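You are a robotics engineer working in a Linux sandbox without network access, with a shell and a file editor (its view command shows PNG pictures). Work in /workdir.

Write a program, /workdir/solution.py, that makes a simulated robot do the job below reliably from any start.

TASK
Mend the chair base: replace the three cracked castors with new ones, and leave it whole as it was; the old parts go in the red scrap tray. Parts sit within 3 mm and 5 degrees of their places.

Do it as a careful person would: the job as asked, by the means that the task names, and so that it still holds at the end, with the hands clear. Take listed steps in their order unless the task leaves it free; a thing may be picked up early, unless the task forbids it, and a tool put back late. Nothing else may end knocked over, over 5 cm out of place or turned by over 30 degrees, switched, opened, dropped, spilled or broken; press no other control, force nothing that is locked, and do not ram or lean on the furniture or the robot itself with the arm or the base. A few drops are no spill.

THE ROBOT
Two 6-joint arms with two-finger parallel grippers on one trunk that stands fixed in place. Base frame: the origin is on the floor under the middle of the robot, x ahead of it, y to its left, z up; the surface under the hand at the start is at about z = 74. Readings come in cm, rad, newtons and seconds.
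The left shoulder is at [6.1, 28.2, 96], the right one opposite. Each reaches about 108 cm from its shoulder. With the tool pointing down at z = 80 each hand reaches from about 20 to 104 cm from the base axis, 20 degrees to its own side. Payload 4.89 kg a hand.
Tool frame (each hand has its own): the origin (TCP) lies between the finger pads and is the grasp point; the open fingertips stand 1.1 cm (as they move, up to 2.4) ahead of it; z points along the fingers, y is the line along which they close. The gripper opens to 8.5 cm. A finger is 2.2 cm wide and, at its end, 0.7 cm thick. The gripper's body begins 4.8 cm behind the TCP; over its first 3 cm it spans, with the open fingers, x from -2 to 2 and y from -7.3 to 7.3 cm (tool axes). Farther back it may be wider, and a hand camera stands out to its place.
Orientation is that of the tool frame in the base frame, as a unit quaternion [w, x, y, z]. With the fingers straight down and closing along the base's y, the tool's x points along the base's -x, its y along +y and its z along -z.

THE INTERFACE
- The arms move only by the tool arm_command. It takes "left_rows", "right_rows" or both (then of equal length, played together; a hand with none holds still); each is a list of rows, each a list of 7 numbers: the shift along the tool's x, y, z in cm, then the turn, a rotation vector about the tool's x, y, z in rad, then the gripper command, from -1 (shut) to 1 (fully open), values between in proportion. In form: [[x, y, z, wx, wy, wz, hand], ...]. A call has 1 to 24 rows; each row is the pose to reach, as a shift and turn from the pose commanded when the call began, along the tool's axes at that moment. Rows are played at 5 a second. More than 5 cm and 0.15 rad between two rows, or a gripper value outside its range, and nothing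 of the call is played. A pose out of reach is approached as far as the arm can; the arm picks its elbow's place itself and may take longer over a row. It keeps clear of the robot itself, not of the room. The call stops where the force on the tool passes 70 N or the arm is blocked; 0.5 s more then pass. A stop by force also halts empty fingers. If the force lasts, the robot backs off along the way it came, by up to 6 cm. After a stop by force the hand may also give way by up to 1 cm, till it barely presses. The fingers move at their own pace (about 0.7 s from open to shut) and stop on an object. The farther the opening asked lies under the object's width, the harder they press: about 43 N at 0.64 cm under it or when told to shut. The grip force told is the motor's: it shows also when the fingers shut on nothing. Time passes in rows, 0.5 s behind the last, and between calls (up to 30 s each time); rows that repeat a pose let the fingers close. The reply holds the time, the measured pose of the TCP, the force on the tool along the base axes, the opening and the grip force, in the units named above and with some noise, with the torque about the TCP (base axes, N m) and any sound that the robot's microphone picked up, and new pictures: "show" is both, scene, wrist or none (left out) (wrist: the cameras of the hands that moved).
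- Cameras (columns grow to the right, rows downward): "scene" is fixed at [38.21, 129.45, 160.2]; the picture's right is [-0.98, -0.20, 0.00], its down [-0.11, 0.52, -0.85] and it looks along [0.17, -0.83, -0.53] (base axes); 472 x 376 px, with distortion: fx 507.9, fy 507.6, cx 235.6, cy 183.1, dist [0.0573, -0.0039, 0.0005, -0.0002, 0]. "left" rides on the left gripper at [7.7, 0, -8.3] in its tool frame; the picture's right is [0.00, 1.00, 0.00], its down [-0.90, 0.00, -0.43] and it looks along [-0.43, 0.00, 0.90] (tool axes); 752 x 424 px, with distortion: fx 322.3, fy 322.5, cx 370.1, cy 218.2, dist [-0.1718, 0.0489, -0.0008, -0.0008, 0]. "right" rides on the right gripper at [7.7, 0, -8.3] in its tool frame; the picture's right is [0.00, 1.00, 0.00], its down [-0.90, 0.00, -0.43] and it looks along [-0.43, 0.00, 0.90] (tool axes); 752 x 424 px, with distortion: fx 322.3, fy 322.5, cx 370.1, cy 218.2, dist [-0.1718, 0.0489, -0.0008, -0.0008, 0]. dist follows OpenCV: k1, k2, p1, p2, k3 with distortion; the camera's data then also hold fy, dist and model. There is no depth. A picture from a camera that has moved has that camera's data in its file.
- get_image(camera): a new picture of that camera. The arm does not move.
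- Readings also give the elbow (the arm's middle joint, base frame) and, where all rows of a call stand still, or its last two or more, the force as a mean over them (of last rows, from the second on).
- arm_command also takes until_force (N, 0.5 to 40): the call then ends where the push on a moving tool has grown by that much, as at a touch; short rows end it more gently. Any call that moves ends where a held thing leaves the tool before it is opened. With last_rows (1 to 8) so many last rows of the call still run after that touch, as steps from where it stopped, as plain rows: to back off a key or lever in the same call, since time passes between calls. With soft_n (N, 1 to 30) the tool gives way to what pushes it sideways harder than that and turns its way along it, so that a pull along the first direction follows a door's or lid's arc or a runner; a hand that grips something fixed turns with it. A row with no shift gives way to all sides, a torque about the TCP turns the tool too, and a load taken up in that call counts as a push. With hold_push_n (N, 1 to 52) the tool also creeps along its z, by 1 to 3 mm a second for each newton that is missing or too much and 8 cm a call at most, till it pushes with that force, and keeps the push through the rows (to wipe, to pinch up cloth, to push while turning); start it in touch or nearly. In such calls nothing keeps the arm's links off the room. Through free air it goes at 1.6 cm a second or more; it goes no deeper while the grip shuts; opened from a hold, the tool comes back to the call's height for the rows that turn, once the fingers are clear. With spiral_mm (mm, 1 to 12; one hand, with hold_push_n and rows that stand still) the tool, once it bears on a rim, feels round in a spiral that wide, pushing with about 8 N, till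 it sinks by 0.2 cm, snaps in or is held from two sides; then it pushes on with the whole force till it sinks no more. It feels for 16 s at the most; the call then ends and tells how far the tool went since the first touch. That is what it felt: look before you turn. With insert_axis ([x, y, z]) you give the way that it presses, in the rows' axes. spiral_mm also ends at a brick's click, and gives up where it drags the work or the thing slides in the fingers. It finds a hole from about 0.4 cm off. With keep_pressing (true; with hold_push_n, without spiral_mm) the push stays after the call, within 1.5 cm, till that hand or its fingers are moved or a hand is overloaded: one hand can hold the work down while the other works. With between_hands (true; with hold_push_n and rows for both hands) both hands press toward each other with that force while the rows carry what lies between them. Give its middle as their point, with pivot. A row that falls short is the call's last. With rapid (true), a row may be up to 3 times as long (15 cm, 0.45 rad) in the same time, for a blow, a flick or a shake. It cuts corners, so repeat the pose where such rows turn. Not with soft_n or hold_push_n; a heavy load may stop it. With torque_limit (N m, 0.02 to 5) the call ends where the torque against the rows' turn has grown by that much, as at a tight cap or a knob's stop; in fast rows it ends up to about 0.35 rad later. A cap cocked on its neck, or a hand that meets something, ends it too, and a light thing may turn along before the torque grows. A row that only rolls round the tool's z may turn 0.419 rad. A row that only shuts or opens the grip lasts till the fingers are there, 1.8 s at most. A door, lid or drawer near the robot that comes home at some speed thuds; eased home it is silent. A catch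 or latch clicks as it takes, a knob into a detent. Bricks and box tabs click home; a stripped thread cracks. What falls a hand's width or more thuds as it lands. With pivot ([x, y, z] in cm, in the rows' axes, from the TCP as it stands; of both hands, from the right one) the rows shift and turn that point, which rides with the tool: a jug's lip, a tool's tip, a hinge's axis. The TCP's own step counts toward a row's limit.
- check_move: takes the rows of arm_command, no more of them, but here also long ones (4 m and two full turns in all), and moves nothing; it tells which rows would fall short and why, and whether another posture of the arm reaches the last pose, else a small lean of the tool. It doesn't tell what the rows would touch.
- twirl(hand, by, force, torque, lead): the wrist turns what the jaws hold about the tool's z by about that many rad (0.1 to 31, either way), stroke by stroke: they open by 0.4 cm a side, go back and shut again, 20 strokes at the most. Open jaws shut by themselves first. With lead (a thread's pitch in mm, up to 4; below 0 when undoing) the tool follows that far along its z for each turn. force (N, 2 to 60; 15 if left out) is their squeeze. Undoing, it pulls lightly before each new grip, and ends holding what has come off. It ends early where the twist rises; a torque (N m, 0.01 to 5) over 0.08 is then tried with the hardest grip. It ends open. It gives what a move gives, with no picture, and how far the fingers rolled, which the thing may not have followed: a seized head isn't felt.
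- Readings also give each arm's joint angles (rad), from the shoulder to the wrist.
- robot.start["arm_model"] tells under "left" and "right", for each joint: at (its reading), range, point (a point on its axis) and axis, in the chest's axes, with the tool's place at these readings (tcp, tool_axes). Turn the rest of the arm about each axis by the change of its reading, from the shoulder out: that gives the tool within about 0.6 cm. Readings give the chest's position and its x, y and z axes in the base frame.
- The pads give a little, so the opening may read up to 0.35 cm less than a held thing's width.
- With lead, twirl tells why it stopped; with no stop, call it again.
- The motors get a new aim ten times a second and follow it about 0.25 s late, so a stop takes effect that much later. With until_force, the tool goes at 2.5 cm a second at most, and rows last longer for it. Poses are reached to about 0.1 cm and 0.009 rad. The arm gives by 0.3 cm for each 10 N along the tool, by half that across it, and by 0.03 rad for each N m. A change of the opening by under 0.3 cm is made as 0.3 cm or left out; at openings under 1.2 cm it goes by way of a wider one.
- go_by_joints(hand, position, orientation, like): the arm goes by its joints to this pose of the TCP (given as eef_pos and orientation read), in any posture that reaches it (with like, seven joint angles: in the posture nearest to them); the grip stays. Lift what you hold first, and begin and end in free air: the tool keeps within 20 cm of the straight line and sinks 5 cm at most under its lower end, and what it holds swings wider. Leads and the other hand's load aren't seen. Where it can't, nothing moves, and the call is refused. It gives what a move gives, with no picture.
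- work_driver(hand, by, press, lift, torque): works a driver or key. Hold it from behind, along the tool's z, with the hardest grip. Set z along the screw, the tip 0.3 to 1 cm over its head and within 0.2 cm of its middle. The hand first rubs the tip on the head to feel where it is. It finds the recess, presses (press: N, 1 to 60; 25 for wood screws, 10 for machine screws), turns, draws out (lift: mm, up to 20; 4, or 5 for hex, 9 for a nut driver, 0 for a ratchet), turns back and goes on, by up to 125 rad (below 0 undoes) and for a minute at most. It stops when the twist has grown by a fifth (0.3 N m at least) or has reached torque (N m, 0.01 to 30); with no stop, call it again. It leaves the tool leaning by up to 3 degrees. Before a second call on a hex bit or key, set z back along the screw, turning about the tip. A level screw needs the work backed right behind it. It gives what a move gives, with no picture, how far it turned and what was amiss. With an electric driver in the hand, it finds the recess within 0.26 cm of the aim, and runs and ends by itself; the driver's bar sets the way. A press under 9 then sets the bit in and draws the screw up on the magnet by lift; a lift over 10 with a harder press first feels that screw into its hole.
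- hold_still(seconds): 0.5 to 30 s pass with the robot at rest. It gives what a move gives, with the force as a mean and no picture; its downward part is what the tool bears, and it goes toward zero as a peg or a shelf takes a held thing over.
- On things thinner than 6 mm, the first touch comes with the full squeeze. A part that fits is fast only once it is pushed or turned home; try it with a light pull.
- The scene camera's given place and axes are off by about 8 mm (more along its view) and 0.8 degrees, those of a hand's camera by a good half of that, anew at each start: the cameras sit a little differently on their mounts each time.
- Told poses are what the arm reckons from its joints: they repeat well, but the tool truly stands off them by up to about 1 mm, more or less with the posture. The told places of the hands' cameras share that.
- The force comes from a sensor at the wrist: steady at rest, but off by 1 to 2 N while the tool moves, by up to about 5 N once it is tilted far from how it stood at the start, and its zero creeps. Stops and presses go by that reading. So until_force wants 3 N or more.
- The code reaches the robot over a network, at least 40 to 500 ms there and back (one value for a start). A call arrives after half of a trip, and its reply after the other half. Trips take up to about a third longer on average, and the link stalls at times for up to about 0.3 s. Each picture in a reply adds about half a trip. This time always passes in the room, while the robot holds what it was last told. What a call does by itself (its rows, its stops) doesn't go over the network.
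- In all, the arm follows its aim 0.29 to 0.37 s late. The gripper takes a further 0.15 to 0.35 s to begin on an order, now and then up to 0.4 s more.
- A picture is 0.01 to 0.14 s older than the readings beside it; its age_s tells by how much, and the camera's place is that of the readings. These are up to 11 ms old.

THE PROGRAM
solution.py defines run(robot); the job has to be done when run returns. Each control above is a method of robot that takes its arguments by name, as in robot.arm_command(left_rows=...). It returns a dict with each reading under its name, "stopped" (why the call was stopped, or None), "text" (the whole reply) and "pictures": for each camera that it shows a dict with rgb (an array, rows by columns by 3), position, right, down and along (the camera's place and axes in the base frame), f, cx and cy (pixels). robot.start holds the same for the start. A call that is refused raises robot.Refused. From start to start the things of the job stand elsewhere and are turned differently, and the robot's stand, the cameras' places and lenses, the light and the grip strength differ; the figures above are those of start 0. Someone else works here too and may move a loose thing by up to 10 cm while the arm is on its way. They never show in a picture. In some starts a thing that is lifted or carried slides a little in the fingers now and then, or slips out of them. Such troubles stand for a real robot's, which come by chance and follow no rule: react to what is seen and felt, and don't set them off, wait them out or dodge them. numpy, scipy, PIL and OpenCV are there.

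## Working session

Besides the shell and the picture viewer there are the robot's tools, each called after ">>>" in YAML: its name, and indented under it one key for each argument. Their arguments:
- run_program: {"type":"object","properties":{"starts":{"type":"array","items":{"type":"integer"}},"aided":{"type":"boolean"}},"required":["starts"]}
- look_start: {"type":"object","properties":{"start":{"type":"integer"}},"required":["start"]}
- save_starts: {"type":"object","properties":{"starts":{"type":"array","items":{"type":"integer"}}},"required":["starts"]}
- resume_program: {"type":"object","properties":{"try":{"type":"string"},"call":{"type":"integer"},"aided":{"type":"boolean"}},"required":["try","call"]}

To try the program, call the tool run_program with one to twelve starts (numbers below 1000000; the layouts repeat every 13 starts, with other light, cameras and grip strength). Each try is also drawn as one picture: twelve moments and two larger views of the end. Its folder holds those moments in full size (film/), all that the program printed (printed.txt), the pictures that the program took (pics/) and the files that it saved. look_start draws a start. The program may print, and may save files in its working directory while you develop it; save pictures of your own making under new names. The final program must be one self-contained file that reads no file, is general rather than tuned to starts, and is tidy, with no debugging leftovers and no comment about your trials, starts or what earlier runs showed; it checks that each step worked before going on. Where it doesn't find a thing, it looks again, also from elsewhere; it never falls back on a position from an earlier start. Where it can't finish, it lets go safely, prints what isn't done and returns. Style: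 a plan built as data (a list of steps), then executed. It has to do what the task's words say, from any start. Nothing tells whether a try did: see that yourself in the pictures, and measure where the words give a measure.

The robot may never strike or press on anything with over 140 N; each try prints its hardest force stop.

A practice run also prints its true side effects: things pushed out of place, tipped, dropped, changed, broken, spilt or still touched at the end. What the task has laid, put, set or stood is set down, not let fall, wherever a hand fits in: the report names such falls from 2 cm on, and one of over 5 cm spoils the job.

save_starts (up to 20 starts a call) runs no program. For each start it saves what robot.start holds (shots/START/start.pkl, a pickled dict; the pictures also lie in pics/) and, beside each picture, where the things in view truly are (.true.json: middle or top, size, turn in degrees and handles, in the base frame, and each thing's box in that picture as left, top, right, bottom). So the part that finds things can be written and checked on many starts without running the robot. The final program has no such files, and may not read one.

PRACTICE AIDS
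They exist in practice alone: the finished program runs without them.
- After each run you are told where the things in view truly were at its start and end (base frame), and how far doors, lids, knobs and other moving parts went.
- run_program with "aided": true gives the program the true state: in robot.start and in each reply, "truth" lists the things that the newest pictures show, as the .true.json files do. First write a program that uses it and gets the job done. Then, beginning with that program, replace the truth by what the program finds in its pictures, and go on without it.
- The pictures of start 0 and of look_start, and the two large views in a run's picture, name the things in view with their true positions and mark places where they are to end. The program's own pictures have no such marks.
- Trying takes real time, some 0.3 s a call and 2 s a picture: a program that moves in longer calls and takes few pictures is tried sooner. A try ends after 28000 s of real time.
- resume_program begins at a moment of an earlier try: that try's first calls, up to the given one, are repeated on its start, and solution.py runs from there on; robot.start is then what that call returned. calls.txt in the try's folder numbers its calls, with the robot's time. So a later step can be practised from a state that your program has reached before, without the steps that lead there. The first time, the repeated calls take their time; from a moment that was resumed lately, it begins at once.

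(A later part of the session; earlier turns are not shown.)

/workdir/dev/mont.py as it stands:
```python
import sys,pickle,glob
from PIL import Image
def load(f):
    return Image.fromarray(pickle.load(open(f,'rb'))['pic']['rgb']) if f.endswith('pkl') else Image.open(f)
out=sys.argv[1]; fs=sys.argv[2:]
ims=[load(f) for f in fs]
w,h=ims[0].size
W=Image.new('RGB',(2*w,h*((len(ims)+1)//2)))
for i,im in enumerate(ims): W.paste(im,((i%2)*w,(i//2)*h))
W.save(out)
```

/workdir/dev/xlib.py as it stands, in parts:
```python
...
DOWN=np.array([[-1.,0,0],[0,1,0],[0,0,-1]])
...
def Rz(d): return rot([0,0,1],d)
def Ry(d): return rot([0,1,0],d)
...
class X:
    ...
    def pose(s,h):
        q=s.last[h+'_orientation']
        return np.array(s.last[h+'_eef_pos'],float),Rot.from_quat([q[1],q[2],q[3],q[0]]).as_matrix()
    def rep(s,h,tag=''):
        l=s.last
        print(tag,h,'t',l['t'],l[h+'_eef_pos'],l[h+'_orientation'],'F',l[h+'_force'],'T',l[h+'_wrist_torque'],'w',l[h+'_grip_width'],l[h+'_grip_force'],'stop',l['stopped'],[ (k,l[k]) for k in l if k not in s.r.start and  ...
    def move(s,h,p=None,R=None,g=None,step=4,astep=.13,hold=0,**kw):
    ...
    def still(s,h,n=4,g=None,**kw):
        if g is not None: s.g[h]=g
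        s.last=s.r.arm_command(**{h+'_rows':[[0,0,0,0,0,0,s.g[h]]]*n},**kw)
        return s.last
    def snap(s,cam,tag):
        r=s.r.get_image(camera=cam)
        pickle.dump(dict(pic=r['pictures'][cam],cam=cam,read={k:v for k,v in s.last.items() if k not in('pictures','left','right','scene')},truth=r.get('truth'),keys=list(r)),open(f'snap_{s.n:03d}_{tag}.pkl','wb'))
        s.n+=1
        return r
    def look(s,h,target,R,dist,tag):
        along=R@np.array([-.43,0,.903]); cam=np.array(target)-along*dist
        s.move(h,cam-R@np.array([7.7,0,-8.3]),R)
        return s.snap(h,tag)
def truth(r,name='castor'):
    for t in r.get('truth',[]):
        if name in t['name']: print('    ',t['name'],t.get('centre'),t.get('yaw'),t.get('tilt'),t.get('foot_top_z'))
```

View /workdir/a.png

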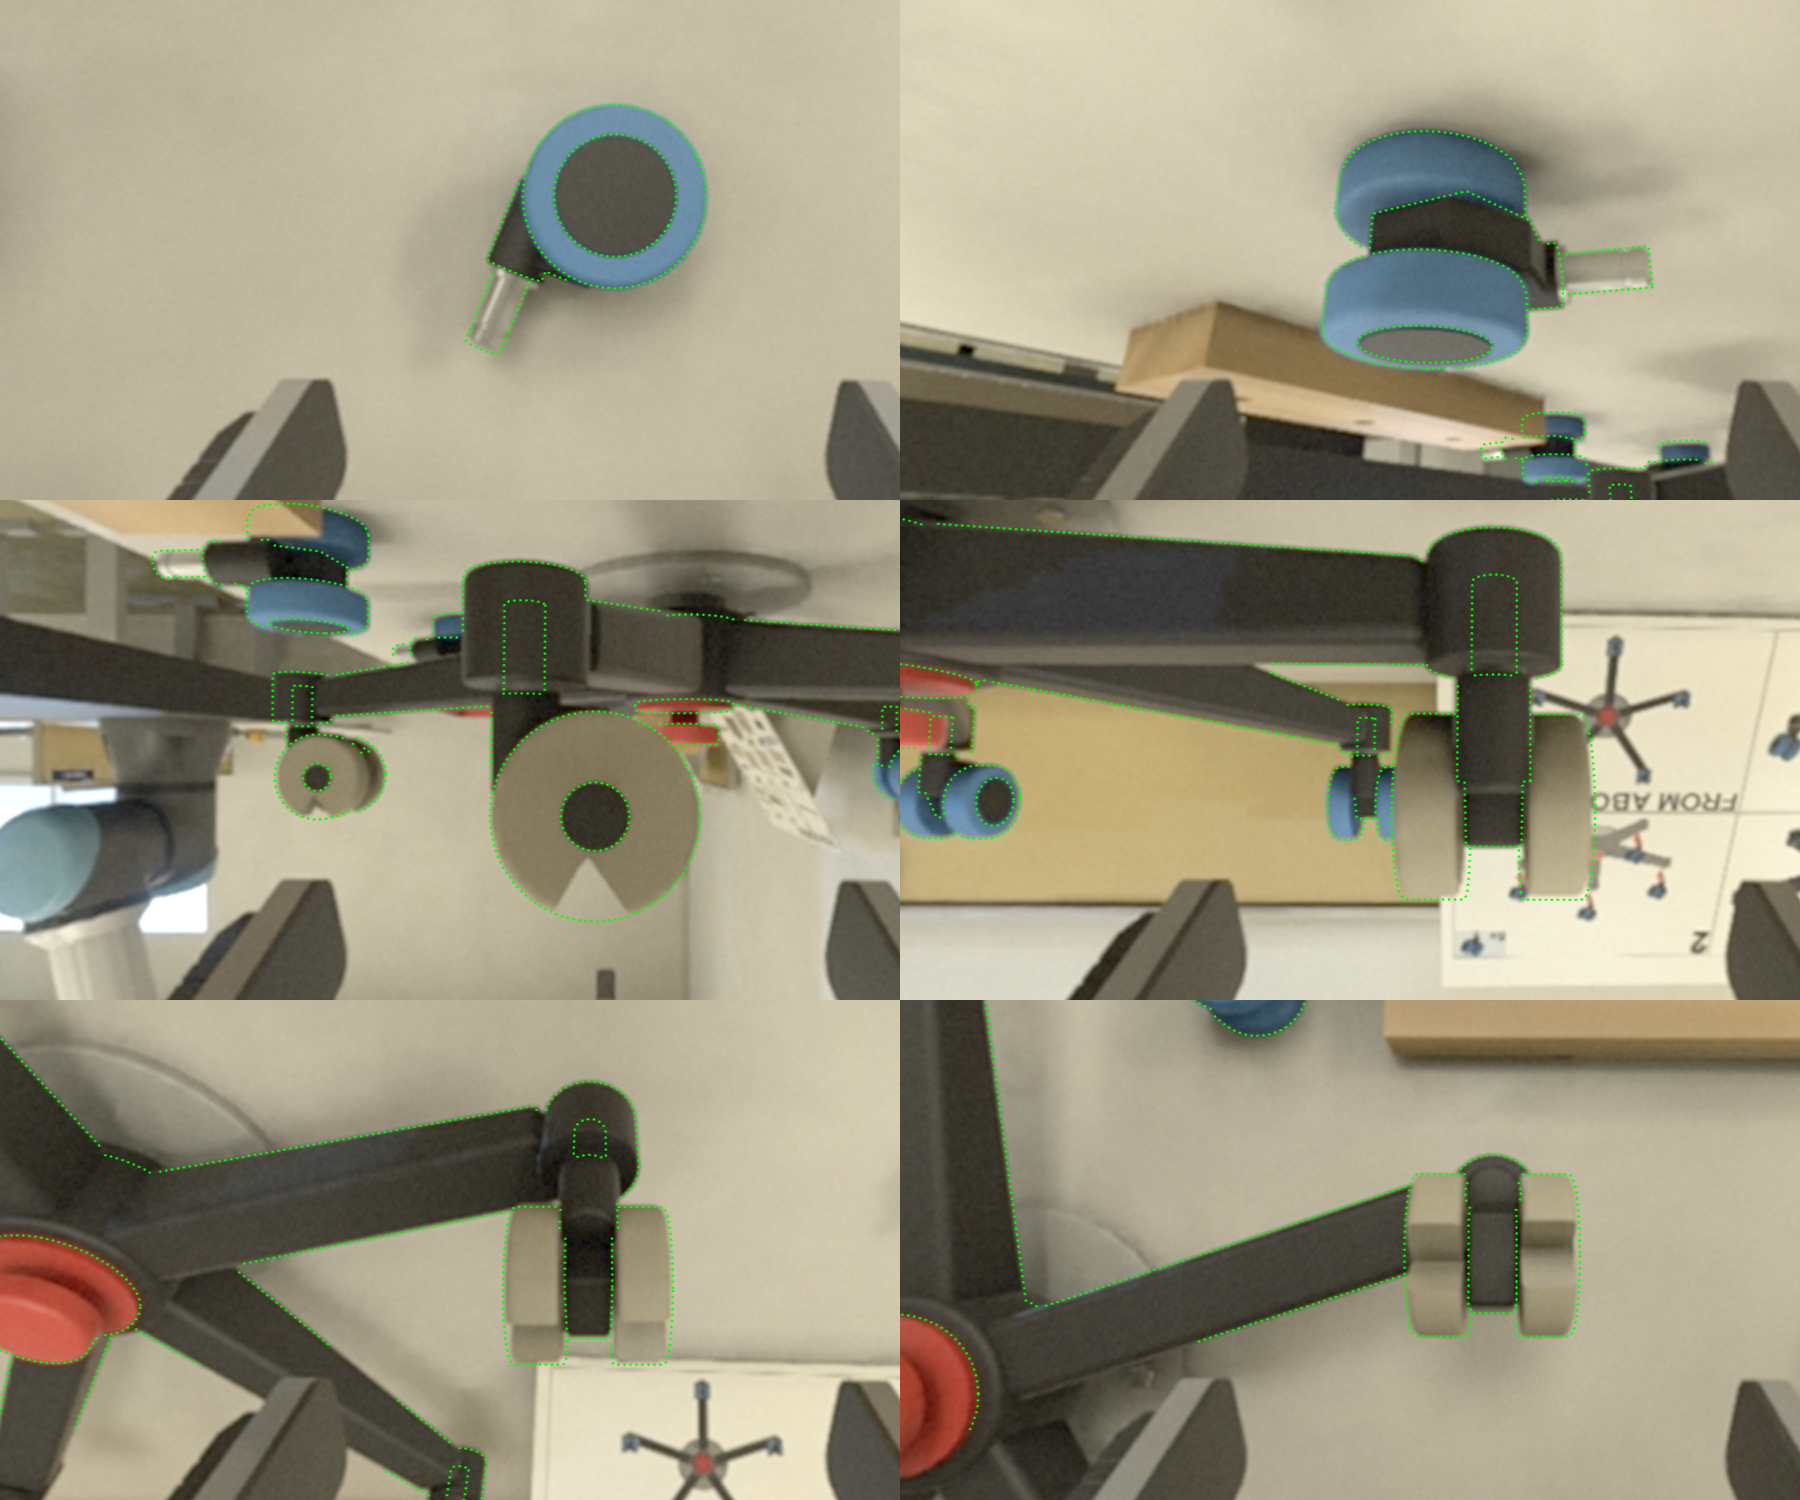

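```bash
cd /workdir; python3 - <<'E'
s=open('dev/xlib.py').read()
s=s.replace("if k not in s.r.start and k!='truth'])","if k not in s.r.start and k!='truth' and 'mean' not in k and 'allow' not in k])")
open('dev/xlib.py','w').write(s)
E
cat > dev/e2.py <<'E'
def run(robot):
    x=X(robot); h='left'
    R0=Ry(-20)@DOWN
    x.move(h,[63.3,27.4,95],R0); x.move(h,[63.3,27.4,85.8],R0,step=2)
    x.still(h,1,-1); x.rep(h,'grip')
    x.move(h,[63.3,27.4,91],R0,step=.4); x.rep(h,'pulled')
    x.move(h,[54,58,88],Ry(29)@DOWN)
    x.move(h,[54,58,76],Ry(29)@DOWN,step=.5,until_force=4); truth(x.snap(h,'laid'),'cracked')
    x.still(h,1,.4); x.rep(h,'open')
    x.move(h,[54,58,92],DOWN,g=1); truth(x.snap(h,'laid'),'cracked')
    x.look(h,[54,58,76],Rz(-60)@DOWN,22,'oldlying')
    c=np.array([67.645,49.5,76.35]); a=-.3871
    s=np.array([np.cos(a),np.sin(a),0]); up=np.array([0,0,1.])
    Rc=np.array([np.cross(-up,-s),-up,-s]).T
    tau=np.radians(45); s2=Rz(-15)@s
    z=s2*np.sin(tau)-up*np.cos(tau); xx=s2*np.cos(tau)+up*np.sin(tau); Rg=np.array([xx,np.cross(z,xx),z]).T
    pg=c-.5*z
    x.move(h,[60,50,95],Rz(70)@DOWN); x.move(h,[60,50,95],Rz(140)@DOWN)
    x.move(h,pg-8*z,Rg); x.rep(h,'pre'); print(x.last[h+'_joint angles']); x.snap(h,'pre')
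    x.move(h,pg,Rg,step=1,until_force=6); x.rep(h,'at'); x.snap(h,'at')
    x.still(h,1,-1); x.rep(h,'grip'); x.snap(h,'grip')
    p,R=x.pose(h); tin=R.T@(c-p); Rin=R.T@Rc
    x.move(h,p+[0,0,18]); truth(x.snap(h,'lift'),'blue')
    S=np.array([61.83,27.40,82.5])
    def at(yaw,dz,off=(0,0,0)):
        Rw=Rz(yaw); cw=S+Rw@[1.97,0,5.5]+[0,0,dz]+np.array(off); R=Rw@Rin.T
        return cw-R@tin,R
    x.move(h,*at(0,8)); print(x.last[h+'_joint angles'])
    x.move(h,*at(-60,8)); print(x.last[h+'_joint angles']); x.snap(h,'high')
    x.move(h,*at(-60,.6),step=2); x.move(h,*at(-60,.6));x.rep(h,'over'); truth(x.snap(h,'over'),'blue')
    for off in [(0,0,0),(.1,0,0),(.2,0,0),(-.1,0,0),(-.2,0,0),(0,.1,0),(0,.2,0),(0,-.1,0),(0,-.2,0)]:
        x.move(h,*at(-60,.5,off),step=.5); x.move(h,*at(-60,.5,off))
        x.move(h,*at(-60,-1.8,off),step=.2,until_force=4); x.rep(h,'try %s %s'%(off,np.round(x.pose(h)[0]-at(-60,0)[0],2)))
        x.move(h,x.pose(h)[0]*[1,1,0]+[0,0,at(-60,.6)[0][2]],step=.5)
    truth(x.snap(h,'over'),'blue')
E
cat dev/xlib.py dev/e2.py > solution.py
```

```text
(no output)
```

>>> run_program:
  starts: [0]
  aided: true

```text
start 0: the program ran to its end; ended at 114 s after 65 calls; force stops 0; side effects: castor is still touched; picture: runs/003_start0/film.png
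truly, at the start (base frame, cm): blue castor middle [69.1, 48.8, 76.3], turned -36.0 degrees; blue castor middle [49.5, 16.0, 76.3], turned 172.0 degrees; blue castor middle [90.1, -8.9, 84.3], turned -90.0 degrees; blue castor middle [90.1, 18.9, 84.3], turned -90.0 degrees; blue castor middle [52.3, -5.6, 76.3], turned -162.0 degrees; cracked castor middle [47.4, 5.0, 84.3], turned -90.0 degrees; cracked castor middle [63.7, -17.4, 84.3], turned -90.0 degrees; cracked castor middle [63.7, 27.4, 84.3], turned -90.0 degrees; scrap tray top [57.0, -33.5, 74.4], turned -90.0 degrees; red scrap tray middle [57.0, -33.5, 76.7], turned -90.0 degrees; castor block middle [50.8, 35.0, 75.4], turned -90.0 degrees
truly, at the end (base frame, cm): blue castor middle [62.8, 25.5, 86.9], turned -149.0 degrees; blue castor middle [49.5, 16.0, 76.3], turned 172.0 degrees; blue castor middle [90.1, -8.9, 84.3], turned -90.0 degrees; blue castor middle [90.1, 18.9, 84.3], turned -90.0 degrees; blue castor middle [52.3, -5.6, 76.3], turned -162.0 degrees; cracked castor middle [47.4, 5.0, 84.3], turned -90.0 degrees; cracked castor middle [63.7, -17.4, 84.3], turned -90.0 degrees; cracked castor middle [51.9, 58.1, 75.6], turned -90.0 degrees; scrap tray top [57.0, -33.5, 74.4], turned -90.0 degrees; castor block middle [50.8, 35.0, 75.4], turned -90.0 degrees; red scrap tray middle [57.0, -33.5, 76.7], turned -90.0 degrees; chair base leaflet middle [94.8, 44.4, 87.3], turned -93.0 degrees
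 hand)', "the force on the tool changed by as much as was asked; the commanded pose now lies on the row's line, as far along as the tool got")]
try (0, 0.2, 0) [-0.02  0.26 -1.74] left t 100.4 [62.62, 25.64, 86.62] [0.338, -0.184, 0.897, 0.217] F [-2.7, -1.3, 2.1] T [0.25, -0.28, -0.11] w 5.04 39.6 stop None []
STOP left t 106.6 [62.65, 25.25, 88.68] [0.337, -0.186, 0.898, 0.212] F [-3.0, -1.7, 0.0] T [0.2, -0.37, -0.11] w 5.04 39.7 stop stopped in row 4 (left hand): the force on the tool changed by as much as was asked; the commanded pose now lies on the row's line, as far along as the tool got [('stopped in row 4 (left hand)', "the force on the tool changed by as much as was asked; the commanded pose now lies on the row's line, as far along as the tool got")]
try (0, -0.1, 0) [ 0.01 -0.13  0.32] left t 106.6 [62.65, 25.25, 88.68] [0.337, -0.186, 0.898, 0.212] F [-3.0, -1.7, 0.0] T [0.2, -0.37, -0.11] w 5.04 39.7 stop stopped in row 4 (left hand): the force on the tool changed by as much as was asked; the commanded pose now lies on the row's line, as far along as the tool got [('stopped in row 4 (left hand)', "the force on the tool changed by as much as was asked; the commanded pose now lies on the row's line, as far along as the tool got")]
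STOP left t 111.9 [62.64, 25.17, 88.66] [0.336, -0.19, 0.897, 0.213] F [-2.7, -1.1, 0.5] T [0.12, -0.3, -0.13] w 5.04 39.4 stop stopped in row 4 (left hand): the force on the tool changed by as much as was asked; the commanded pose now lies on the row's line, as far along as the tool got [('stopped in row 4 (left hand)', "the force on the tool changed by as much as was asked; the commanded pose now lies on the row's line, as far along as the tool got")]
try (0, -0.2, 0) [ 0.   -0.21  0.3 ] left t 111.9 [62.64, 25.17, 88.66] [0.336, -0.19, 0.897, 0.213] F [-2.7, -1.1, 0.5] T [0.12, -0.3, -0.13] w 5.04 39.4 stop stopped in row 4 (left hand): the force on the tool changed by as much as was asked; the commanded pose now lies on the row's line, as far along as the tool got [('stopped in row 4 (left hand)', "the force on the tool changed by as much as was asked; the commanded pose now lies on the row's line, as far along as the tool got")]
     blue castor [62.8, 25.5, 86.9] -149.0 2 [82.7, 91.0]
     blue castor [49.5, 16.0, 76.3] 172.0 90 [74.0, 78.7]
     blue castor [90.1, -8.9, 84.3] -90.0 0 [80.3, 88.3]
     blue castor [90.1, 18.9, 84.3] -90.0 0 [80.3, 88.3]
     blue castor [52.3, -5.6, 76.3] -162.0 90 [74.0, 78.7]
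```

```bash
cd /workdir; grep -v -e '^STOP' -e '90.1,' -e '49.5, 16.0' -e '52.3, -5.6' -e '47.4, 5.0' -e '-17.4' runs/003_start0/printed.txt | cut -c1-190; R=runs/003_start0; ls $R; python3 dev/mont.py a.png $R/snap_00[0234578]* $R/film/06*
```

```text
grip left t 6.7 [63.37, 27.42, 85.75] [0.174, -0.001, 0.985, 0.0] F [-1.4, 0.3, -0.4] T [-0.03, -0.21, -0.04] w 4.68 40.6 stop None []
pulled left t 10.5 [63.26, 27.4, 91.05] [0.174, 0.003, 0.985, -0.001] F [-1.1, 1.3, -1.8] T [-0.17, -0.21, -0.07] w 4.68 40.2 stop None [('heard', 'pop')]
     cracked castor [51.9, 58.2, 75.7] -90.0 48 [71.0, 80.4]
open left t 20.9 [53.99, 58.06, 78.35] [-0.25, -0.002, 0.968, 0.003] F [0.9, -1.7, 0.5] T [0.2, 0.1, -0.13] w 6.01 0.1 stop None []
     cracked castor [51.9, 58.1, 75.6] -90.0 49 [71.0, 80.3]
pre left t 37.1 [62.81, 53.06, 82.44] [0.121, 0.876, -0.294, 0.362] F [-1.7, 0.8, -1.6] T [-0.19, -0.33, 0.0] w 8.48 0.0 stop None []
[-0.742, 0.494, 0.0, 2.218, 2.892, 0.803, 1.824]
at left t 41.9 [67.4, 49.78, 76.65] [0.121, 0.876, -0.294, 0.362] F [-2.5, 0.8, -0.9] T [-0.15, -0.34, 0.05] w 8.48 0.1 stop None []
grip left t 45.1 [67.38, 49.8, 76.66] [0.12, 0.876, -0.294, 0.362] F [-2.3, 0.8, -1.0] T [-0.13, -0.36, 0.06] w 5.04 40.6 stop None []
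     blue castor [69.1, 48.9, 94.4] 33.0 90 [92.0, 96.8]
[0.283, 0.578, 0.0, 1.356, 1.442, 2.253, 1.915]
[0.325, 0.339, 0.0, 2.016, 2.813, 2.279, 0.569]
over left t 58.8 [62.58, 25.38, 88.94] [0.334, -0.189, 0.898, 0.213] F [-3.0, -0.7, -0.9] T [0.08, -0.34, -0.15] w 5.04 40.9 stop None []
     blue castor [62.8, 25.7, 87.1] -150.0 0 [83.0, 91.1]
try (0, 0, 0) [ 0.    0.11 -0.11] left t 63.9 [62.64, 25.49, 88.25] [0.337, -0.19, 0.897, 0.213] F [-2.5, 0.0, -0.9] T [0.18, -0.34, -0.14] w 5.04 40.5 stop stopped in row 5 (left hand): the
try (0.1, 0, 0) [ 0.03  0.09 -0.07] left t 69.7 [62.67, 25.47, 88.29] [0.337, -0.19, 0.897, 0.214] F [-3.5, -0.6, 0.2] T [0.28, -0.37, -0.13] w 5.04 40.6 stop stopped in row 6 (left hand): t
try (0.2, 0, 0) [0.24 0.01 0.06] left t 75.6 [62.88, 25.39, 88.42] [0.337, -0.19, 0.897, 0.213] F [-2.6, -1.5, -0.2] T [0.2, -0.38, -0.11] w 5.04 39.9 stop stopped in row 5 (left hand): the 
try (-0.1, 0, 0) [-0.08  0.07 -0.1 ] left t 81.5 [62.56, 25.45, 88.26] [0.337, -0.188, 0.897, 0.217] F [-3.0, -0.3, 0.5] T [0.24, -0.41, -0.17] w 5.04 40.8 stop stopped in row 5 (left hand):
try (-0.2, 0, 0) [-0.22 -0.02  0.07] left t 87.3 [62.42, 25.36, 88.43] [0.337, -0.189, 0.897, 0.214] F [-2.9, -1.0, 1.0] T [0.05, -0.31, -0.19] w 5.04 40.8 stop stopped in row 5 (left hand):
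try (0, 0.1, 0) [ 0.02  0.21 -0.21] left t 93.2 [62.66, 25.59, 88.15] [0.334, -0.185, 0.9, 0.212] F [-3.1, -1.3, -1.5] T [0.2, -0.4, -0.12] w 5.04 40.4 stop stopped in row 6 (left hand): the
try (0, 0.2, 0) [-0.02  0.26 -1.74] left t 100.4 [62.62, 25.64, 86.62] [0.338, -0.184, 0.897, 0.217] F [-2.7, -1.3, 2.1] T [0.25, -0.28, -0.11] w 5.04 39.6 stop None []
try (0, -0.1, 0) [ 0.01 -0.13  0.32] left t 106.6 [62.65, 25.25, 88.68] [0.337, -0.186, 0.898, 0.212] F [-3.0, -1.7, 0.0] T [0.2, -0.37, -0.11] w 5.04 39.7 stop stopped in row 4 (left hand):
try (0, -0.2, 0) [ 0.   -0.21  0.3 ] left t 111.9 [62.64, 25.17, 88.66] [0.336, -0.19, 0.897, 0.213] F [-2.7, -1.1, 0.5] T [0.12, -0.3, -0.13] w 5.04 39.4 stop stopped in row 4 (left hand): 
     blue castor [62.8, 25.5, 86.9] -149.0 2 [82.7, 91.0]
calls.txt
film
film.png
pics
printed.txt
snap_000_laid.pkl
snap_001_laid.pkl
snap_002_oldlying.pkl
snap_003_pre.pkl
snap_004_at.pkl
snap_005_grip.pkl
snap_006_lift.pkl
snap_007_high.pkl
snap_008_over.pkl
snap_009_over.pkl
solution.py
```

View /workdir/a.png

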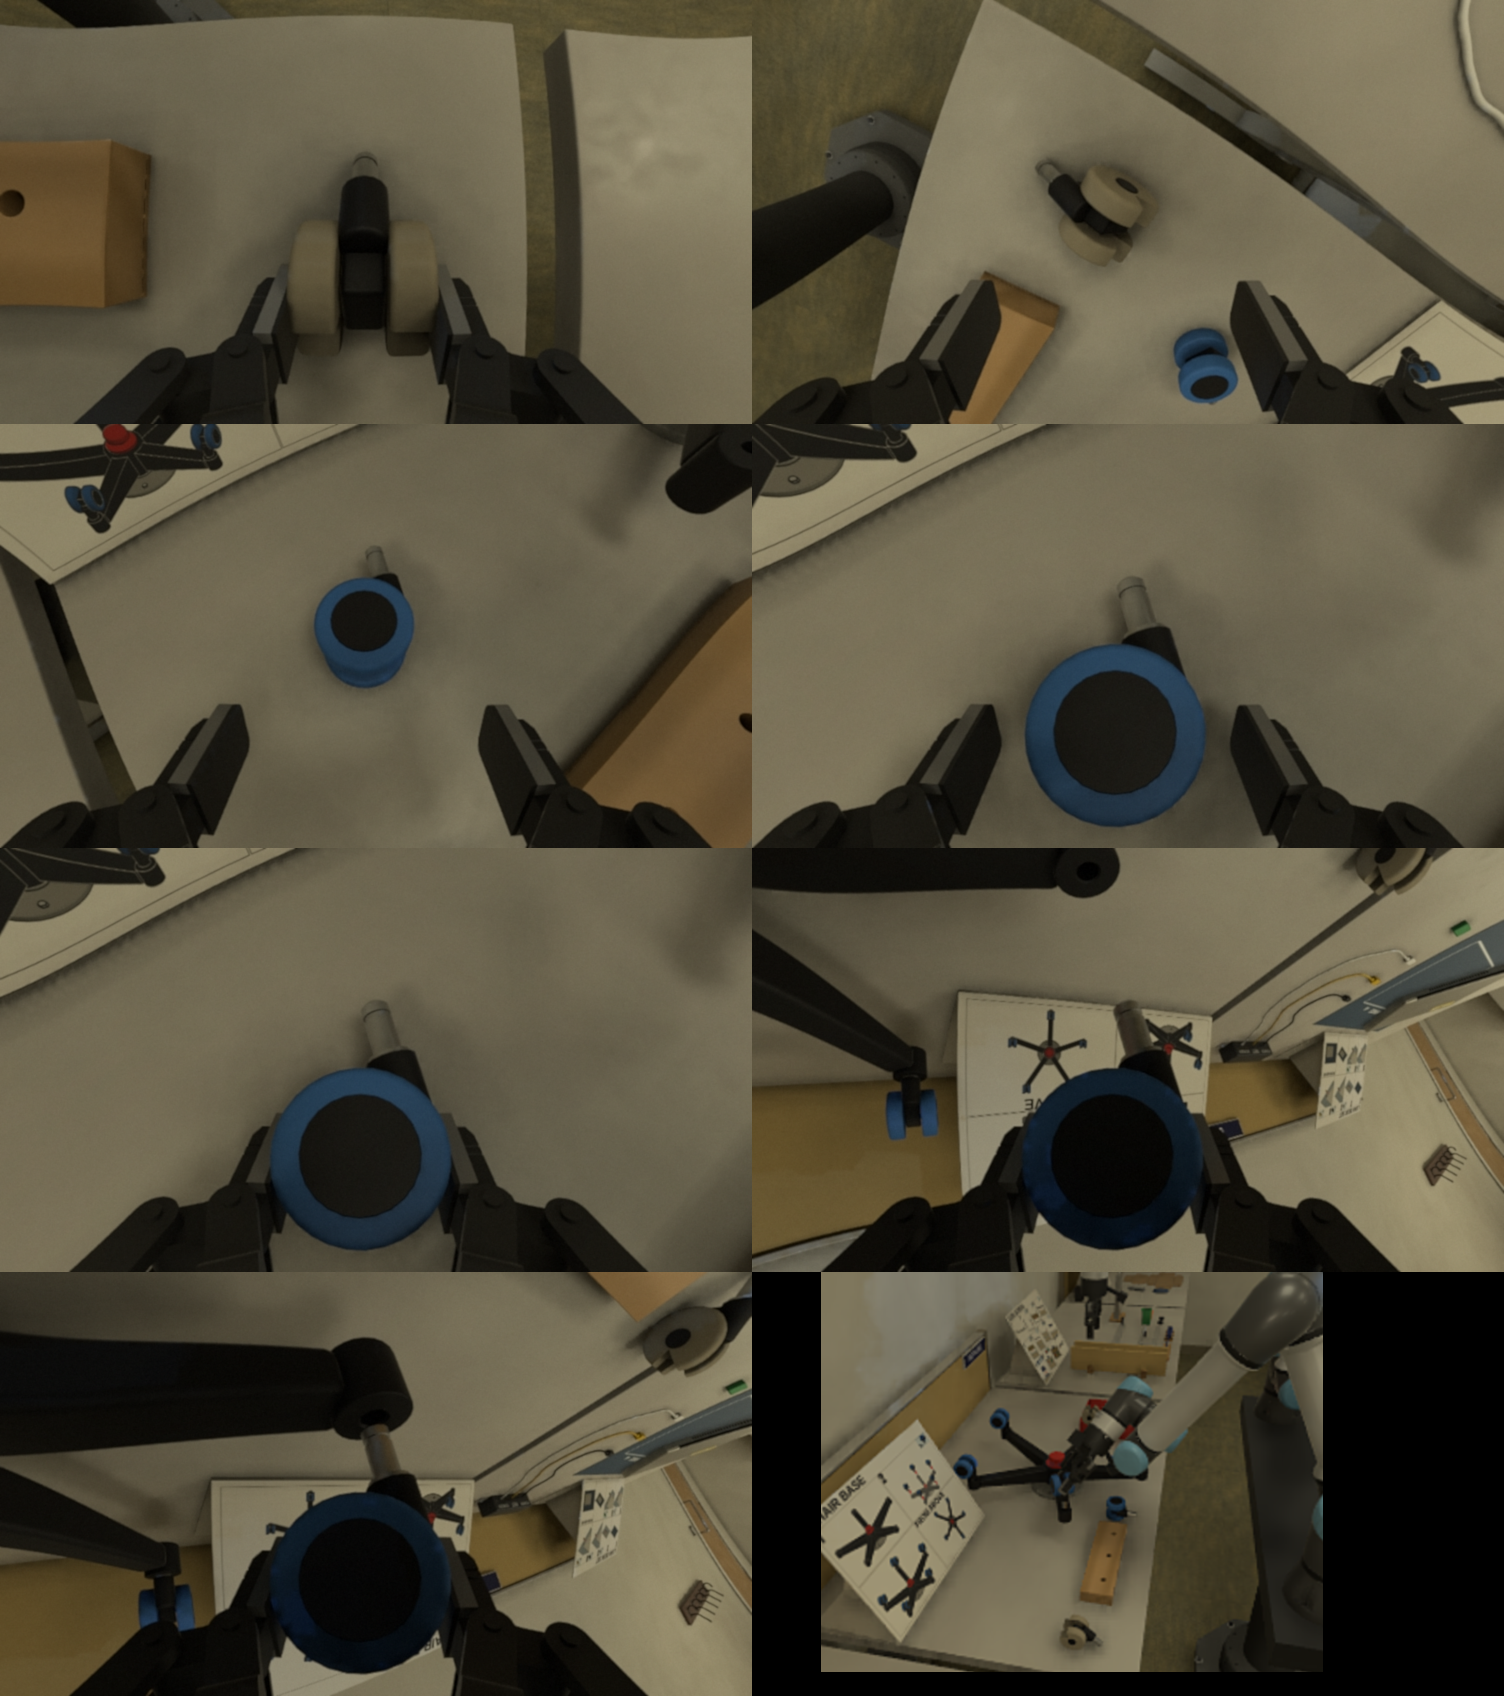

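```bash
cd /workdir; sed -n 26,36p runs/003_start0/calls.txt
cat > dev/e3.py <<'E'
def tr(r):
    for t in r.get('truth',[]):
        if t['name']=='blue castor' and abs(t['centre'][0]-62)<5 and abs(t['centre'][1]-27)<5: print('    ',t.get('centre'),t.get('yaw'),t.get('tilt'),t.get('foot_top_z'))
def run(robot):
    x=X(robot); h='left'
    p,R=x.pose(h); x.rep(h,'begin')
    ax=[float(v) for v in R.T@[0,0,-1]]
    for off,f in [((0,0,0),8),((.2,0,0),8),((0,-.2,0),8),((-.25,.1,0),8),((0,.3,0),8)]:
        x.move(h,p+off,R); x.move(h,p+off,R)
        x.still(h,5,hold_push_n=f,spiral_mm=4,insert_axis=ax); x.rep(h,'spiral %s %s'%(off,np.round(x.pose(h)[0]-p,2)))
        tr(x.snap(h,'in'))
        if off[1]<.25:
            x.move(h,x.pose(h)[0]*[1,1,0]+[0,0,p[2]+.3],step=.5)
            tr(x.snap(h,'out'))
    x.move(h,x.pose(h)[0]+[0,0,.2])
    x.still(h,1,1); x.rep(h,'open'); tr(x.snap(h,'open'))
    x.move(h,x.pose(h)[0]-9*R[:,2])
    S=np.array([61.83,27.40,82.5])
    def top(yaw,dz): return S+Rz(yaw)@[1.2,0,3.3+dz],Rz(yaw)@DOWN
    x.move(h,*top(-60,9)); x.move(h,*top(-60,4)); x.move(h,*top(-60,0),step=1); x.snap(h,'top')
    x.still(h,1,-1); x.rep(h,'regrip'); tr(x.snap(h,'regrip'))
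    x.last=robot.arm_command(left_rows=[[0,0,0,0,0,-np.radians(60)*i/15,-1] for i in range(1,16)],pivot=[1.2,0,0]); x.rep(h,'turned'); tr(x.snap(h,'turned'))
    for i in range(7):
        x.last=robot.arm_command(left_rows=[[0,0,.25,0,0,0,-1]]*3); x.rep('left','push')
        if 'heard' in x.last: break
    tr(x.snap(h,'pushed'))
E
cat dev/xlib.py dev/e3.py > solution.py
```

```text
26 57.5 s arm_command
27 58.8 s arm_command
28 59.2 s get_image
29 60.6 s arm_command
30 61.8 s arm_command
31 63.9 s arm_command
32 65.3 s arm_command
33 66.5 s arm_command
34 67.7 s arm_command
35 69.7 s arm_command
36 71.1 s arm_command
```

>>> resume_program:
  try: "003_start0"
  call: 27
  aided: true

```text
start 0: the program ran to its end; ended at 181 s after 48 calls; force stops 0; side effects: none; picture: runs/004_start0/film.png
truly, at the start (base frame, cm): blue castor middle [69.1, 48.8, 76.3], turned -36.0 degrees; blue castor middle [49.5, 16.0, 76.3], turned 172.0 degrees; blue castor middle [90.1, -8.9, 84.3], turned -90.0 degrees; blue castor middle [90.1, 18.9, 84.3], turned -90.0 degrees; blue castor middle [52.3, -5.6, 76.3], turned -162.0 degrees; cracked castor middle [47.4, 5.0, 84.3], turned -90.0 degrees; cracked castor middle [63.7, -17.4, 84.3], turned -90.0 degrees; cracked castor middle [63.7, 27.4, 84.3], turned -90.0 degrees; scrap tray top [57.0, -33.5, 74.4], turned -90.0 degrees; red scrap tray middle [57.0, -33.5, 76.7], turned -90.0 degrees; castor block middle [50.8, 35.0, 75.4], turned -90.0 degrees
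truly, at the end (base frame, cm): blue castor middle [80.0, 30.5, 76.3], turned -76.0 degrees; blue castor middle [49.5, 16.0, 76.3], turned 172.0 degrees; blue castor middle [90.1, -8.9, 84.3], turned -90.0 degrees; blue castor middle [90.1, 18.9, 84.3], turned -90.0 degrees; blue castor middle [52.3, -5.6, 76.3], turned -162.0 degrees; cracked castor middle [47.4, 5.0, 84.3], turned -90.0 degrees; cracked castor middle [63.7, -17.4, 84.3], turned -90.0 degrees; cracked castor middle [51.9, 58.1, 75.6], turned -90.0 degrees; scrap tray top [57.0, -33.5, 74.4], turned -90.0 degrees; castor block middle [50.8, 35.0, 75.4], turned -90.0 degrees; chair base leaflet middle [94.8, 44.4, 87.3], turned -93.0 degrees; red scrap tray middle [57.0, -33.5, 76.7], turned -90.0 degrees
d in row 5 (left hand)', 'it sank and bears again, or is held from two sides; the commanded pose is now the measured one')]
     [62.9, 25.9, 84.4] -149.0 1 [80.4, 88.5]
     [62.9, 25.9, 87.3] -149.0 1 [83.3, 91.4]
spiral (0, -0.2, 0) [-0.08 -0.11 -0.39] left t 102.4 [62.51, 25.29, 88.57] [0.334, -0.19, 0.898, 0.214] F [-4.6, -2.9, 6.4] T [0.23, -0.24, -0.1] w 5.04 39.4 stop None [('the left tool went since the first touch', [-0.02, 0.09, -0.03])]
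     [62.7, 25.5, 86.6] -149.0 6 [82.3, 91.0]
     [62.7, 25.6, 87.0] -148.0 6 [82.7, 91.3]
spiral (-0.25, 0.1, 0) [-0.41 -0.02 -0.45] left t 125.2 [62.18, 25.38, 88.51] [0.332, -0.199, 0.897, 0.214] F [-2.3, -3.9, 7.1] T [0.07, -0.17, -0.04] w 4.99 38.9 stop None [('the left tool went since the first touch', [-0.21, -0.13, -0.04])]
     [62.3, 25.6, 86.6] -147.0 9 [82.2, 91.1]
     [62.3, 25.7, 87.1] -147.0 9 [82.7, 91.6]
spiral (0, 0.3, 0) [-0.3   0.27 -0.58] left t 148.0 [62.29, 25.67, 88.38] [0.331, -0.191, 0.899, 0.213] F [-4.4, -3.8, 6.8] T [0.12, -0.19, -0.07] w 4.99 38.9 stop None [('the left tool went since the first touch', [-0.36, -0.03, -0.09])]
     [62.4, 25.8, 86.6] -147.0 12 [82.1, 91.2]
open left t 151.7 [62.32, 25.8, 88.24] [0.332, -0.19, 0.899, 0.213] F [-2.2, -1.4, -0.2] T [0.17, -0.27, -0.05] w 8.48 0.1 stop None []
regrip left t 163.5 [62.3, 26.39, 85.81] [0.003, 0.498, 0.867, 0.0] F [0.1, 0.2, -0.1] T [-0.03, 0.0, -0.01] w 0.0 34.5 stop None []
turned left t 168.1 [62.98, 27.44, 85.77] [0.002, 0.001, 1.0, -0.001] F [-1.2, 0.0, 0.0] T [0.01, -0.18, -0.01] w 0.0 34.3 stop None []
push left t 170.4 [62.96, 27.43, 85.57] [0.002, 0.002, 1.0, -0.001] F [-0.6, -0.4, 0.4] T [0.06, -0.08, 0.0] w 0.0 34.7 stop None []
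push left t 171.9 [62.96, 27.45, 85.26] [0.002, 0.002, 1.0, -0.001] F [-0.7, 0.4, 0.4] T [-0.07, -0.1, 0.0] w 0.0 33.9 stop None []
push left t 173.5 [62.97, 27.43, 85.07] [0.002, 0.002, 1.0, -0.001] F [-0.7, -0.1, 0.1] T [0.01, -0.11, -0.01] w 0.0 34.7 stop None []
push left t 175.2 [62.99, 27.42, 84.86] [0.002, 0.002, 1.0, -0.001] F [-0.5, 0.4, 2.7] T [-0.04, -0.04, 0.0] w 0.0 34.1 stop None []
push left t 176.7 [62.99, 27.42, 84.86] [0.002, 0.002, 1.0, -0.001] F [-1.9, 0.5, 7.6] T [-0.03, 0.0, 0.01] w 0.0 34.6 stop None []
push left t 178.3 [62.99, 27.42, 84.86] [0.002, 0.002, 1.0, -0.001] F [-3.2, 0.6, 12.4] T [-0.02, 0.01, 0.0] w 0.0 34.4 stop None []
push left t 179.9 [62.99, 27.42, 84.86] [0.002, 0.002, 1.0, -0.001] F [-4.7, 0.7, 19.0] T [0.0, 0.09, 0.0] w 0.0 34.3 stop None []
```

```bash
cd /workdir; ls runs; cut -c1-520 runs/004*/printed.txt | head -30
```

```text
002_start0
003_start0
004_start0
begin left t 58.8 [62.59, 25.4, 88.96] [0.334, -0.19, 0.898, 0.213] F [-3.0, -0.7, -0.9] T [0.08, -0.34, -0.15] w 5.04 40.8 stop None []
spiral (0, 0, 0) [ 0.04  0.14 -2.61] left t 65.9 [62.63, 25.54, 86.35] [0.338, -0.179, 0.898, 0.217] F [-3.0, -0.9, 1.0] T [0.17, -0.26, -0.09] w 5.04 40.4 stop stopped in row 5 (left hand): it sank and bears again, or is held from two sides; the commanded pose is now the measured one [('the left tool went since the first touch', [0.0, 0.06, -1.86]), ('stopped in row 5 (left hand)', 'it sank and bears again, or is held from two sides; the commanded pose is now the measured one')]
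     [62.9, 25.9, 84.4] -150.0 1 [80.4, 88.5]
     [62.9, 25.9, 87.3] -150.0 1 [83.2, 91.3]
spiral (0.2, 0, 0) [ 0.05  0.12 -2.62] left t 78.7 [62.64, 25.52, 86.34] [0.334, -0.188, 0.897, 0.221] F [-2.8, -1.0, 1.0] T [0.13, -0.26, -0.12] w 5.04 40.9 stop stopped in row 5 (left hand): it sank and bears again, or is held from two sides; the commanded pose is now the measured one [('the left tool went since the first touch', [-0.17, 0.16, -2.09]), ('stopped in row 5 (left hand)', 'it sank and bears again, or is held from two sides; the commanded pose is now the measured one')]
     [62.9, 25.9, 84.4] -149.0 1 [80.4, 88.5]
     [62.9, 25.9, 87.3] -149.0 1 [83.3, 91.4]
spiral (0, -0.2, 0) [-0.08 -0.11 -0.39] left t 102.4 [62.51, 25.29, 88.57] [0.334, -0.19, 0.898, 0.214] F [-4.6, -2.9, 6.4] T [0.23, -0.24, -0.1] w 5.04 39.4 stop None [('the left tool went since the first touch', [-0.02, 0.09, -0.03])]
     [62.7, 25.5, 86.6] -149.0 6 [82.3, 91.0]
     [62.7, 25.6, 87.0] -148.0 6 [82.7, 91.3]
spiral (-0.25, 0.1, 0) [-0.41 -0.02 -0.45] left t 125.2 [62.18, 25.38, 88.51] [0.332, -0.199, 0.897, 0.214] F [-2.3, -3.9, 7.1] T [0.07, -0.17, -0.04] w 4.99 38.9 stop None [('the left tool went since the first touch', [-0.21, -0.13, -0.04])]
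     [62.3, 25.6, 86.6] -147.0 9 [82.2, 91.1]
     [62.3, 25.7, 87.1] -147.0 9 [82.7, 91.6]
spiral (0, 0.3, 0) [-0.3   0.27 -0.58] left t 148.0 [62.29, 25.67, 88.38] [0.331, -0.191, 0.899, 0.213] F [-4.4, -3.8, 6.8] T [0.12, -0.19, -0.07] w 4.99 38.9 stop None [('the left tool went since the first touch', [-0.36, -0.03, -0.09])]
     [62.4, 25.8, 86.6] -147.0 12 [82.1, 91.2]
open left t 151.7 [62.32, 25.8, 88.24] [0.332, -0.19, 0.899, 0.213] F [-2.2, -1.4, -0.2] T [0.17, -0.27, -0.05] w 8.48 0.1 stop None []
regrip left t 163.5 [62.3, 26.39, 85.81] [0.003, 0.498, 0.867, 0.0] F [0.1, 0.2, -0.1] T [-0.03, 0.0, -0.01] w 0.0 34.5 stop None []
turned left t 168.1 [62.98, 27.44, 85.77] [0.002, 0.001, 1.0, -0.001] F [-1.2, 0.0, 0.0] T [0.01, -0.18, -0.01] w 0.0 34.3 stop None []
push left t 170.4 [62.96, 27.43, 85.57] [0.002, 0.002, 1.0, -0.001] F [-0.6, -0.4, 0.4] T [0.06, -0.08, 0.0] w 0.0 34.7 stop None []
push left t 171.9 [62.96, 27.45, 85.26] [0.002, 0.002, 1.0, -0.001] F [-0.7, 0.4, 0.4] T [-0.07, -0.1, 0.0] w 0.0 33.9 stop None []
push left t 173.5 [62.97, 27.43, 85.07] [0.002, 0.002, 1.0, -0.001] F [-0.7, -0.1, 0.1] T [0.01, -0.11, -0.01] w 0.0 34.7 stop None []
push left t 175.2 [62.99, 27.42, 84.86] [0.002, 0.002, 1.0, -0.001] F [-0.5, 0.4, 2.7] T [-0.04, -0.04, 0.0] w 0.0 34.1 stop None []
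push left t 176.7 [62.99, 27.42, 84.86] [0.002, 0.002, 1.0, -0.001] F [-1.9, 0.5, 7.6] T [-0.03, 0.0, 0.01] w 0.0 34.6 stop None []
push left t 178.3 [62.99, 27.42, 84.86] [0.002, 0.002, 1.0, -0.001] F [-3.2, 0.6, 12.4] T [-0.02, 0.01, 0.0] w 0.0 34.4 stop None []
push left t 179.9 [62.99, 27.42, 84.86] [0.002, 0.002, 1.0, -0.001] F [-4.7, 0.7, 19.0] T [0.0, 0.09, 0.0] w 0.0 34.3 stop None []
```

```bash
cd /workdir; cat > dev/e3.py <<'E'
def tr(r):
    for t in r.get('truth',[]):
        if t['name']=='blue castor' and abs(t['centre'][0]-62)<5 and abs(t['centre'][1]-27)<5: print('    ',t.get('centre'),t.get('yaw'),t.get('tilt'),t.get('foot_top_z'))
def run(robot):
    x=X(robot); h='left'
    p,R=x.pose(h); x.rep(h,'begin')
    ax=[float(v) for v in R.T@[0,0,-1]]
    for off,f in [((.15,.1,0),7),((-.05,.2,0),7),((0,0,0),7)]:
        x.move(h,p+off,R); x.move(h,p+off,R)
        x.still(h,1,hold_push_n=f,spiral_mm=2,insert_axis=ax); x.rep(h,'spiral %s %s'%(off,np.round(x.pose(h)[0]-p,2)))
        tr(x.snap(h,'in'))
        if off[1]>0:
            x.move(h,x.pose(h)[0]*[1,1,0]+[0,0,p[2]+.3],step=.5)
    x.still(h,1,1); x.rep(h,'open'); tr(x.snap(h,'open'))
    x.move(h,x.pose(h)[0]-9*R[:,2])
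    S=np.array([61.85,27.40,82.5])
    def top(yaw,dz): return S+Rz(yaw)@[1.2,0,3.3+dz],Rz(yaw)@DOWN
    x.move(h,*top(-60,9)); x.move(h,*top(-60,4)); x.move(h,*top(-60,0),step=1); tr(x.snap(h,'top'))
    x.still(h,1,-1); x.rep(h,'regrip'); tr(x.snap(h,'regrip'))
    x.last=robot.arm_command(left_rows=[[0,0,0,0,0,-np.radians(40)*i/10,-1] for i in range(1,11)],pivot=[1.2,0,0]); x.rep(h,'turned'); tr(x.snap(h,'turned'))
    for i in range(6):
        x.last=robot.arm_command(left_rows=[[0,0,.3,0,0,0,-1]]*3); x.rep('left','push')
    tr(x.snap(h,'pushed'))
    for i in range(7):
        x.last=robot.arm_command(left_rows=[[0,0,-.3,0,0,0,-1]]*3); x.rep('left','back')
        if x.last['left_force'][2]<3: break
    for i in range(4):
        x.last=robot.arm_command(left_rows=[[0,0,0,0,0,-.02,-1]]*2,pivot=[1.2,0,0]); x.rep(h,'twist'); tr(x.snap(h,'twist'))
    x.last=robot.arm_command(left_rows=[[0,0,0,0,0,.08,-1]]*2,pivot=[1.2,0,0])
    x.still(h,1,1); x.move(h,*top(0,14)); tr(x.snap(h,'end'))
    x.move(h,[55,12,108],DOWN)
    x.look('right',[53,12,116],Rz(90)@Ry(-64.5)@DOWN,30,'hand')
    x.move(h,[55,12,108],Rz(-90)@DOWN); x.snap('right','hand')
    x.still(h,1,.2); x.snap('right','hand')
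    x.look('right',[50,14,125],Rz(90)@Ry(-64.5)@DOWN,45,'hand')
E
cat dev/xlib.py dev/e3.py > solution.py
```

```text
(no output)
```

>>> resume_program:
  try: "003_start0"
  call: 27
  aided: true

```text
start 0: the program ran to its end; ended at 179 s after 56 calls; force stops 0; side effects: none; picture: runs/005_start0/film.png
truly, at the start (base frame, cm): blue castor middle [69.1, 48.8, 76.3], turned -36.0 degrees; blue castor middle [49.5, 16.0, 76.3], turned 172.0 degrees; blue castor middle [90.1, -8.9, 84.3], turned -90.0 degrees; blue castor middle [90.1, 18.9, 84.3], turned -90.0 degrees; blue castor middle [52.3, -5.6, 76.3], turned -162.0 degrees; cracked castor middle [47.4, 5.0, 84.3], turned -90.0 degrees; cracked castor middle [63.7, -17.4, 84.3], turned -90.0 degrees; cracked castor middle [63.7, 27.4, 84.3], turned -90.0 degrees; scrap tray top [57.0, -33.5, 74.4], turned -90.0 degrees; red scrap tray middle [57.0, -33.5, 76.7], turned -90.0 degrees; castor block middle [50.8, 35.0, 75.4], turned -90.0 degrees
truly, at the end (base frame, cm): blue castor middle [80.3, 37.0, 76.3], turned 77.0 degrees; blue castor middle [49.5, 16.0, 76.3], turned 172.0 degrees; blue castor middle [90.1, -8.9, 84.3], turned -90.0 degrees; blue castor middle [90.1, 18.9, 84.3], turned -90.0 degrees; blue castor middle [52.3, -5.6, 76.3], turned -162.0 degrees; cracked castor middle [47.4, 5.0, 84.3], turned -90.0 degrees; cracked castor middle [63.7, -17.4, 84.3], turned -90.0 degrees; cracked castor middle [51.9, 58.1, 75.6], turned -90.0 degrees; castor block middle [50.8, 35.0, 75.4], turned -90.0 degrees
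.06, -0.05])]
     [63.0, 25.9, 84.4] -148.0 1 [80.3, 88.5]
spiral (0, 0, 0) [-0.02  0.1  -0.59] left t 115.0 [62.57, 25.5, 88.37] [0.333, -0.196, 0.897, 0.213] F [-3.2, -2.9, 4.7] T [0.16, -0.18, -0.06] w 5.07 40.5 stop None [('the left tool went since the first touch', [-0.08, 0.13, -0.08])]
     [62.7, 25.7, 86.6] -147.0 14 [82.0, 91.1]
open left t 117.9 [62.57, 25.5, 88.37] [0.333, -0.196, 0.897, 0.213] F [-2.4, -1.1, -0.2] T [0.15, -0.29, -0.09] w 8.53 0.2 stop None []
regrip left t 129.8 [62.45, 26.37, 85.85] [-0.002, 0.496, 0.868, 0.003] F [-0.2, -0.1, 0.0] T [0.03, -0.05, -0.01] w 0.0 34.5 stop None []
turned left t 133.4 [62.96, 26.99, 85.79] [0.001, 0.171, 0.985, 0.004] F [-0.1, 0.0, 0.0] T [0.01, -0.02, 0.01] w 0.0 34.4 stop None []
push left t 135.6 [62.93, 26.99, 85.48] [0.001, 0.172, 0.985, 0.004] F [0.0, 0.3, 0.4] T [-0.05, 0.0, -0.01] w 0.0 34.2 stop None []
push left t 137.2 [62.93, 26.98, 85.17] [0.001, 0.172, 0.985, 0.004] F [0.0, -0.1, 0.4] T [0.02, -0.01, 0.0] w 0.0 34.4 stop None []
push left t 138.8 [62.97, 26.98, 84.87] [0.001, 0.172, 0.985, 0.004] F [0.0, 0.6, 0.2] T [-0.08, 0.01, 0.0] w 0.0 34.3 stop None []
push left t 140.4 [62.98, 26.98, 84.86] [0.001, 0.172, 0.985, 0.004] F [-1.1, 0.5, 4.9] T [-0.05, 0.04, 0.0] w 0.0 34.2 stop None []
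push left t 142.0 [62.98, 26.98, 84.85] [0.002, 0.172, 0.985, 0.004] F [-2.9, 0.8, 11.7] T [-0.03, 0.07, -0.01] w 0.0 34.5 stop None []
push left t 143.6 [62.98, 26.98, 84.85] [0.002, 0.172, 0.985, 0.004] F [-4.6, 1.0, 18.7] T [-0.03, 0.14, -0.01] w 0.0 34.3 stop None []
back left t 145.8 [62.98, 26.98, 84.85] [0.001, 0.172, 0.985, 0.004] F [-3.0, 0.8, 11.6] T [-0.04, 0.09, 0.0] w 0.0 34.4 stop None []
back left t 147.4 [62.98, 26.98, 84.86] [0.001, 0.172, 0.985, 0.004] F [-1.7, 0.6, 7.0] T [-0.05, 0.07, -0.02] w 0.0 34.2 stop None []
back left t 149.1 [62.98, 26.98, 84.86] [0.001, 0.172, 0.985, 0.004] F [-0.1, 0.5, 0.2] T [-0.08, -0.02, 0.0] w 0.0 35.0 stop None []
twist left t 150.5 [62.97, 26.99, 84.96] [0.001, 0.163, 0.987, 0.004] F [-0.7, 0.4, -0.9] T [-0.06, -0.1, 0.0] w 0.0 34.7 stop None []
twist left t 152.6 [62.96, 26.99, 84.96] [0.001, 0.154, 0.988, 0.004] F [-0.1, 0.7, -0.4] T [-0.08, -0.03, 0.0] w 0.0 34.4 stop None []
twist left t 154.7 [62.96, 27.07, 84.96] [0.001, 0.14, 0.99, 0.004] F [-0.3, 0.5, -0.3] T [-0.08, -0.06, 0.0] w 0.0 34.5 stop None []
twist left t 156.8 [63.07, 27.1, 84.96] [0.001, 0.131, 0.991, 0.004] F [-0.5, -0.2, -0.1] T [0.03, -0.08, 0.0] w 0.0 34.1 stop None []
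```

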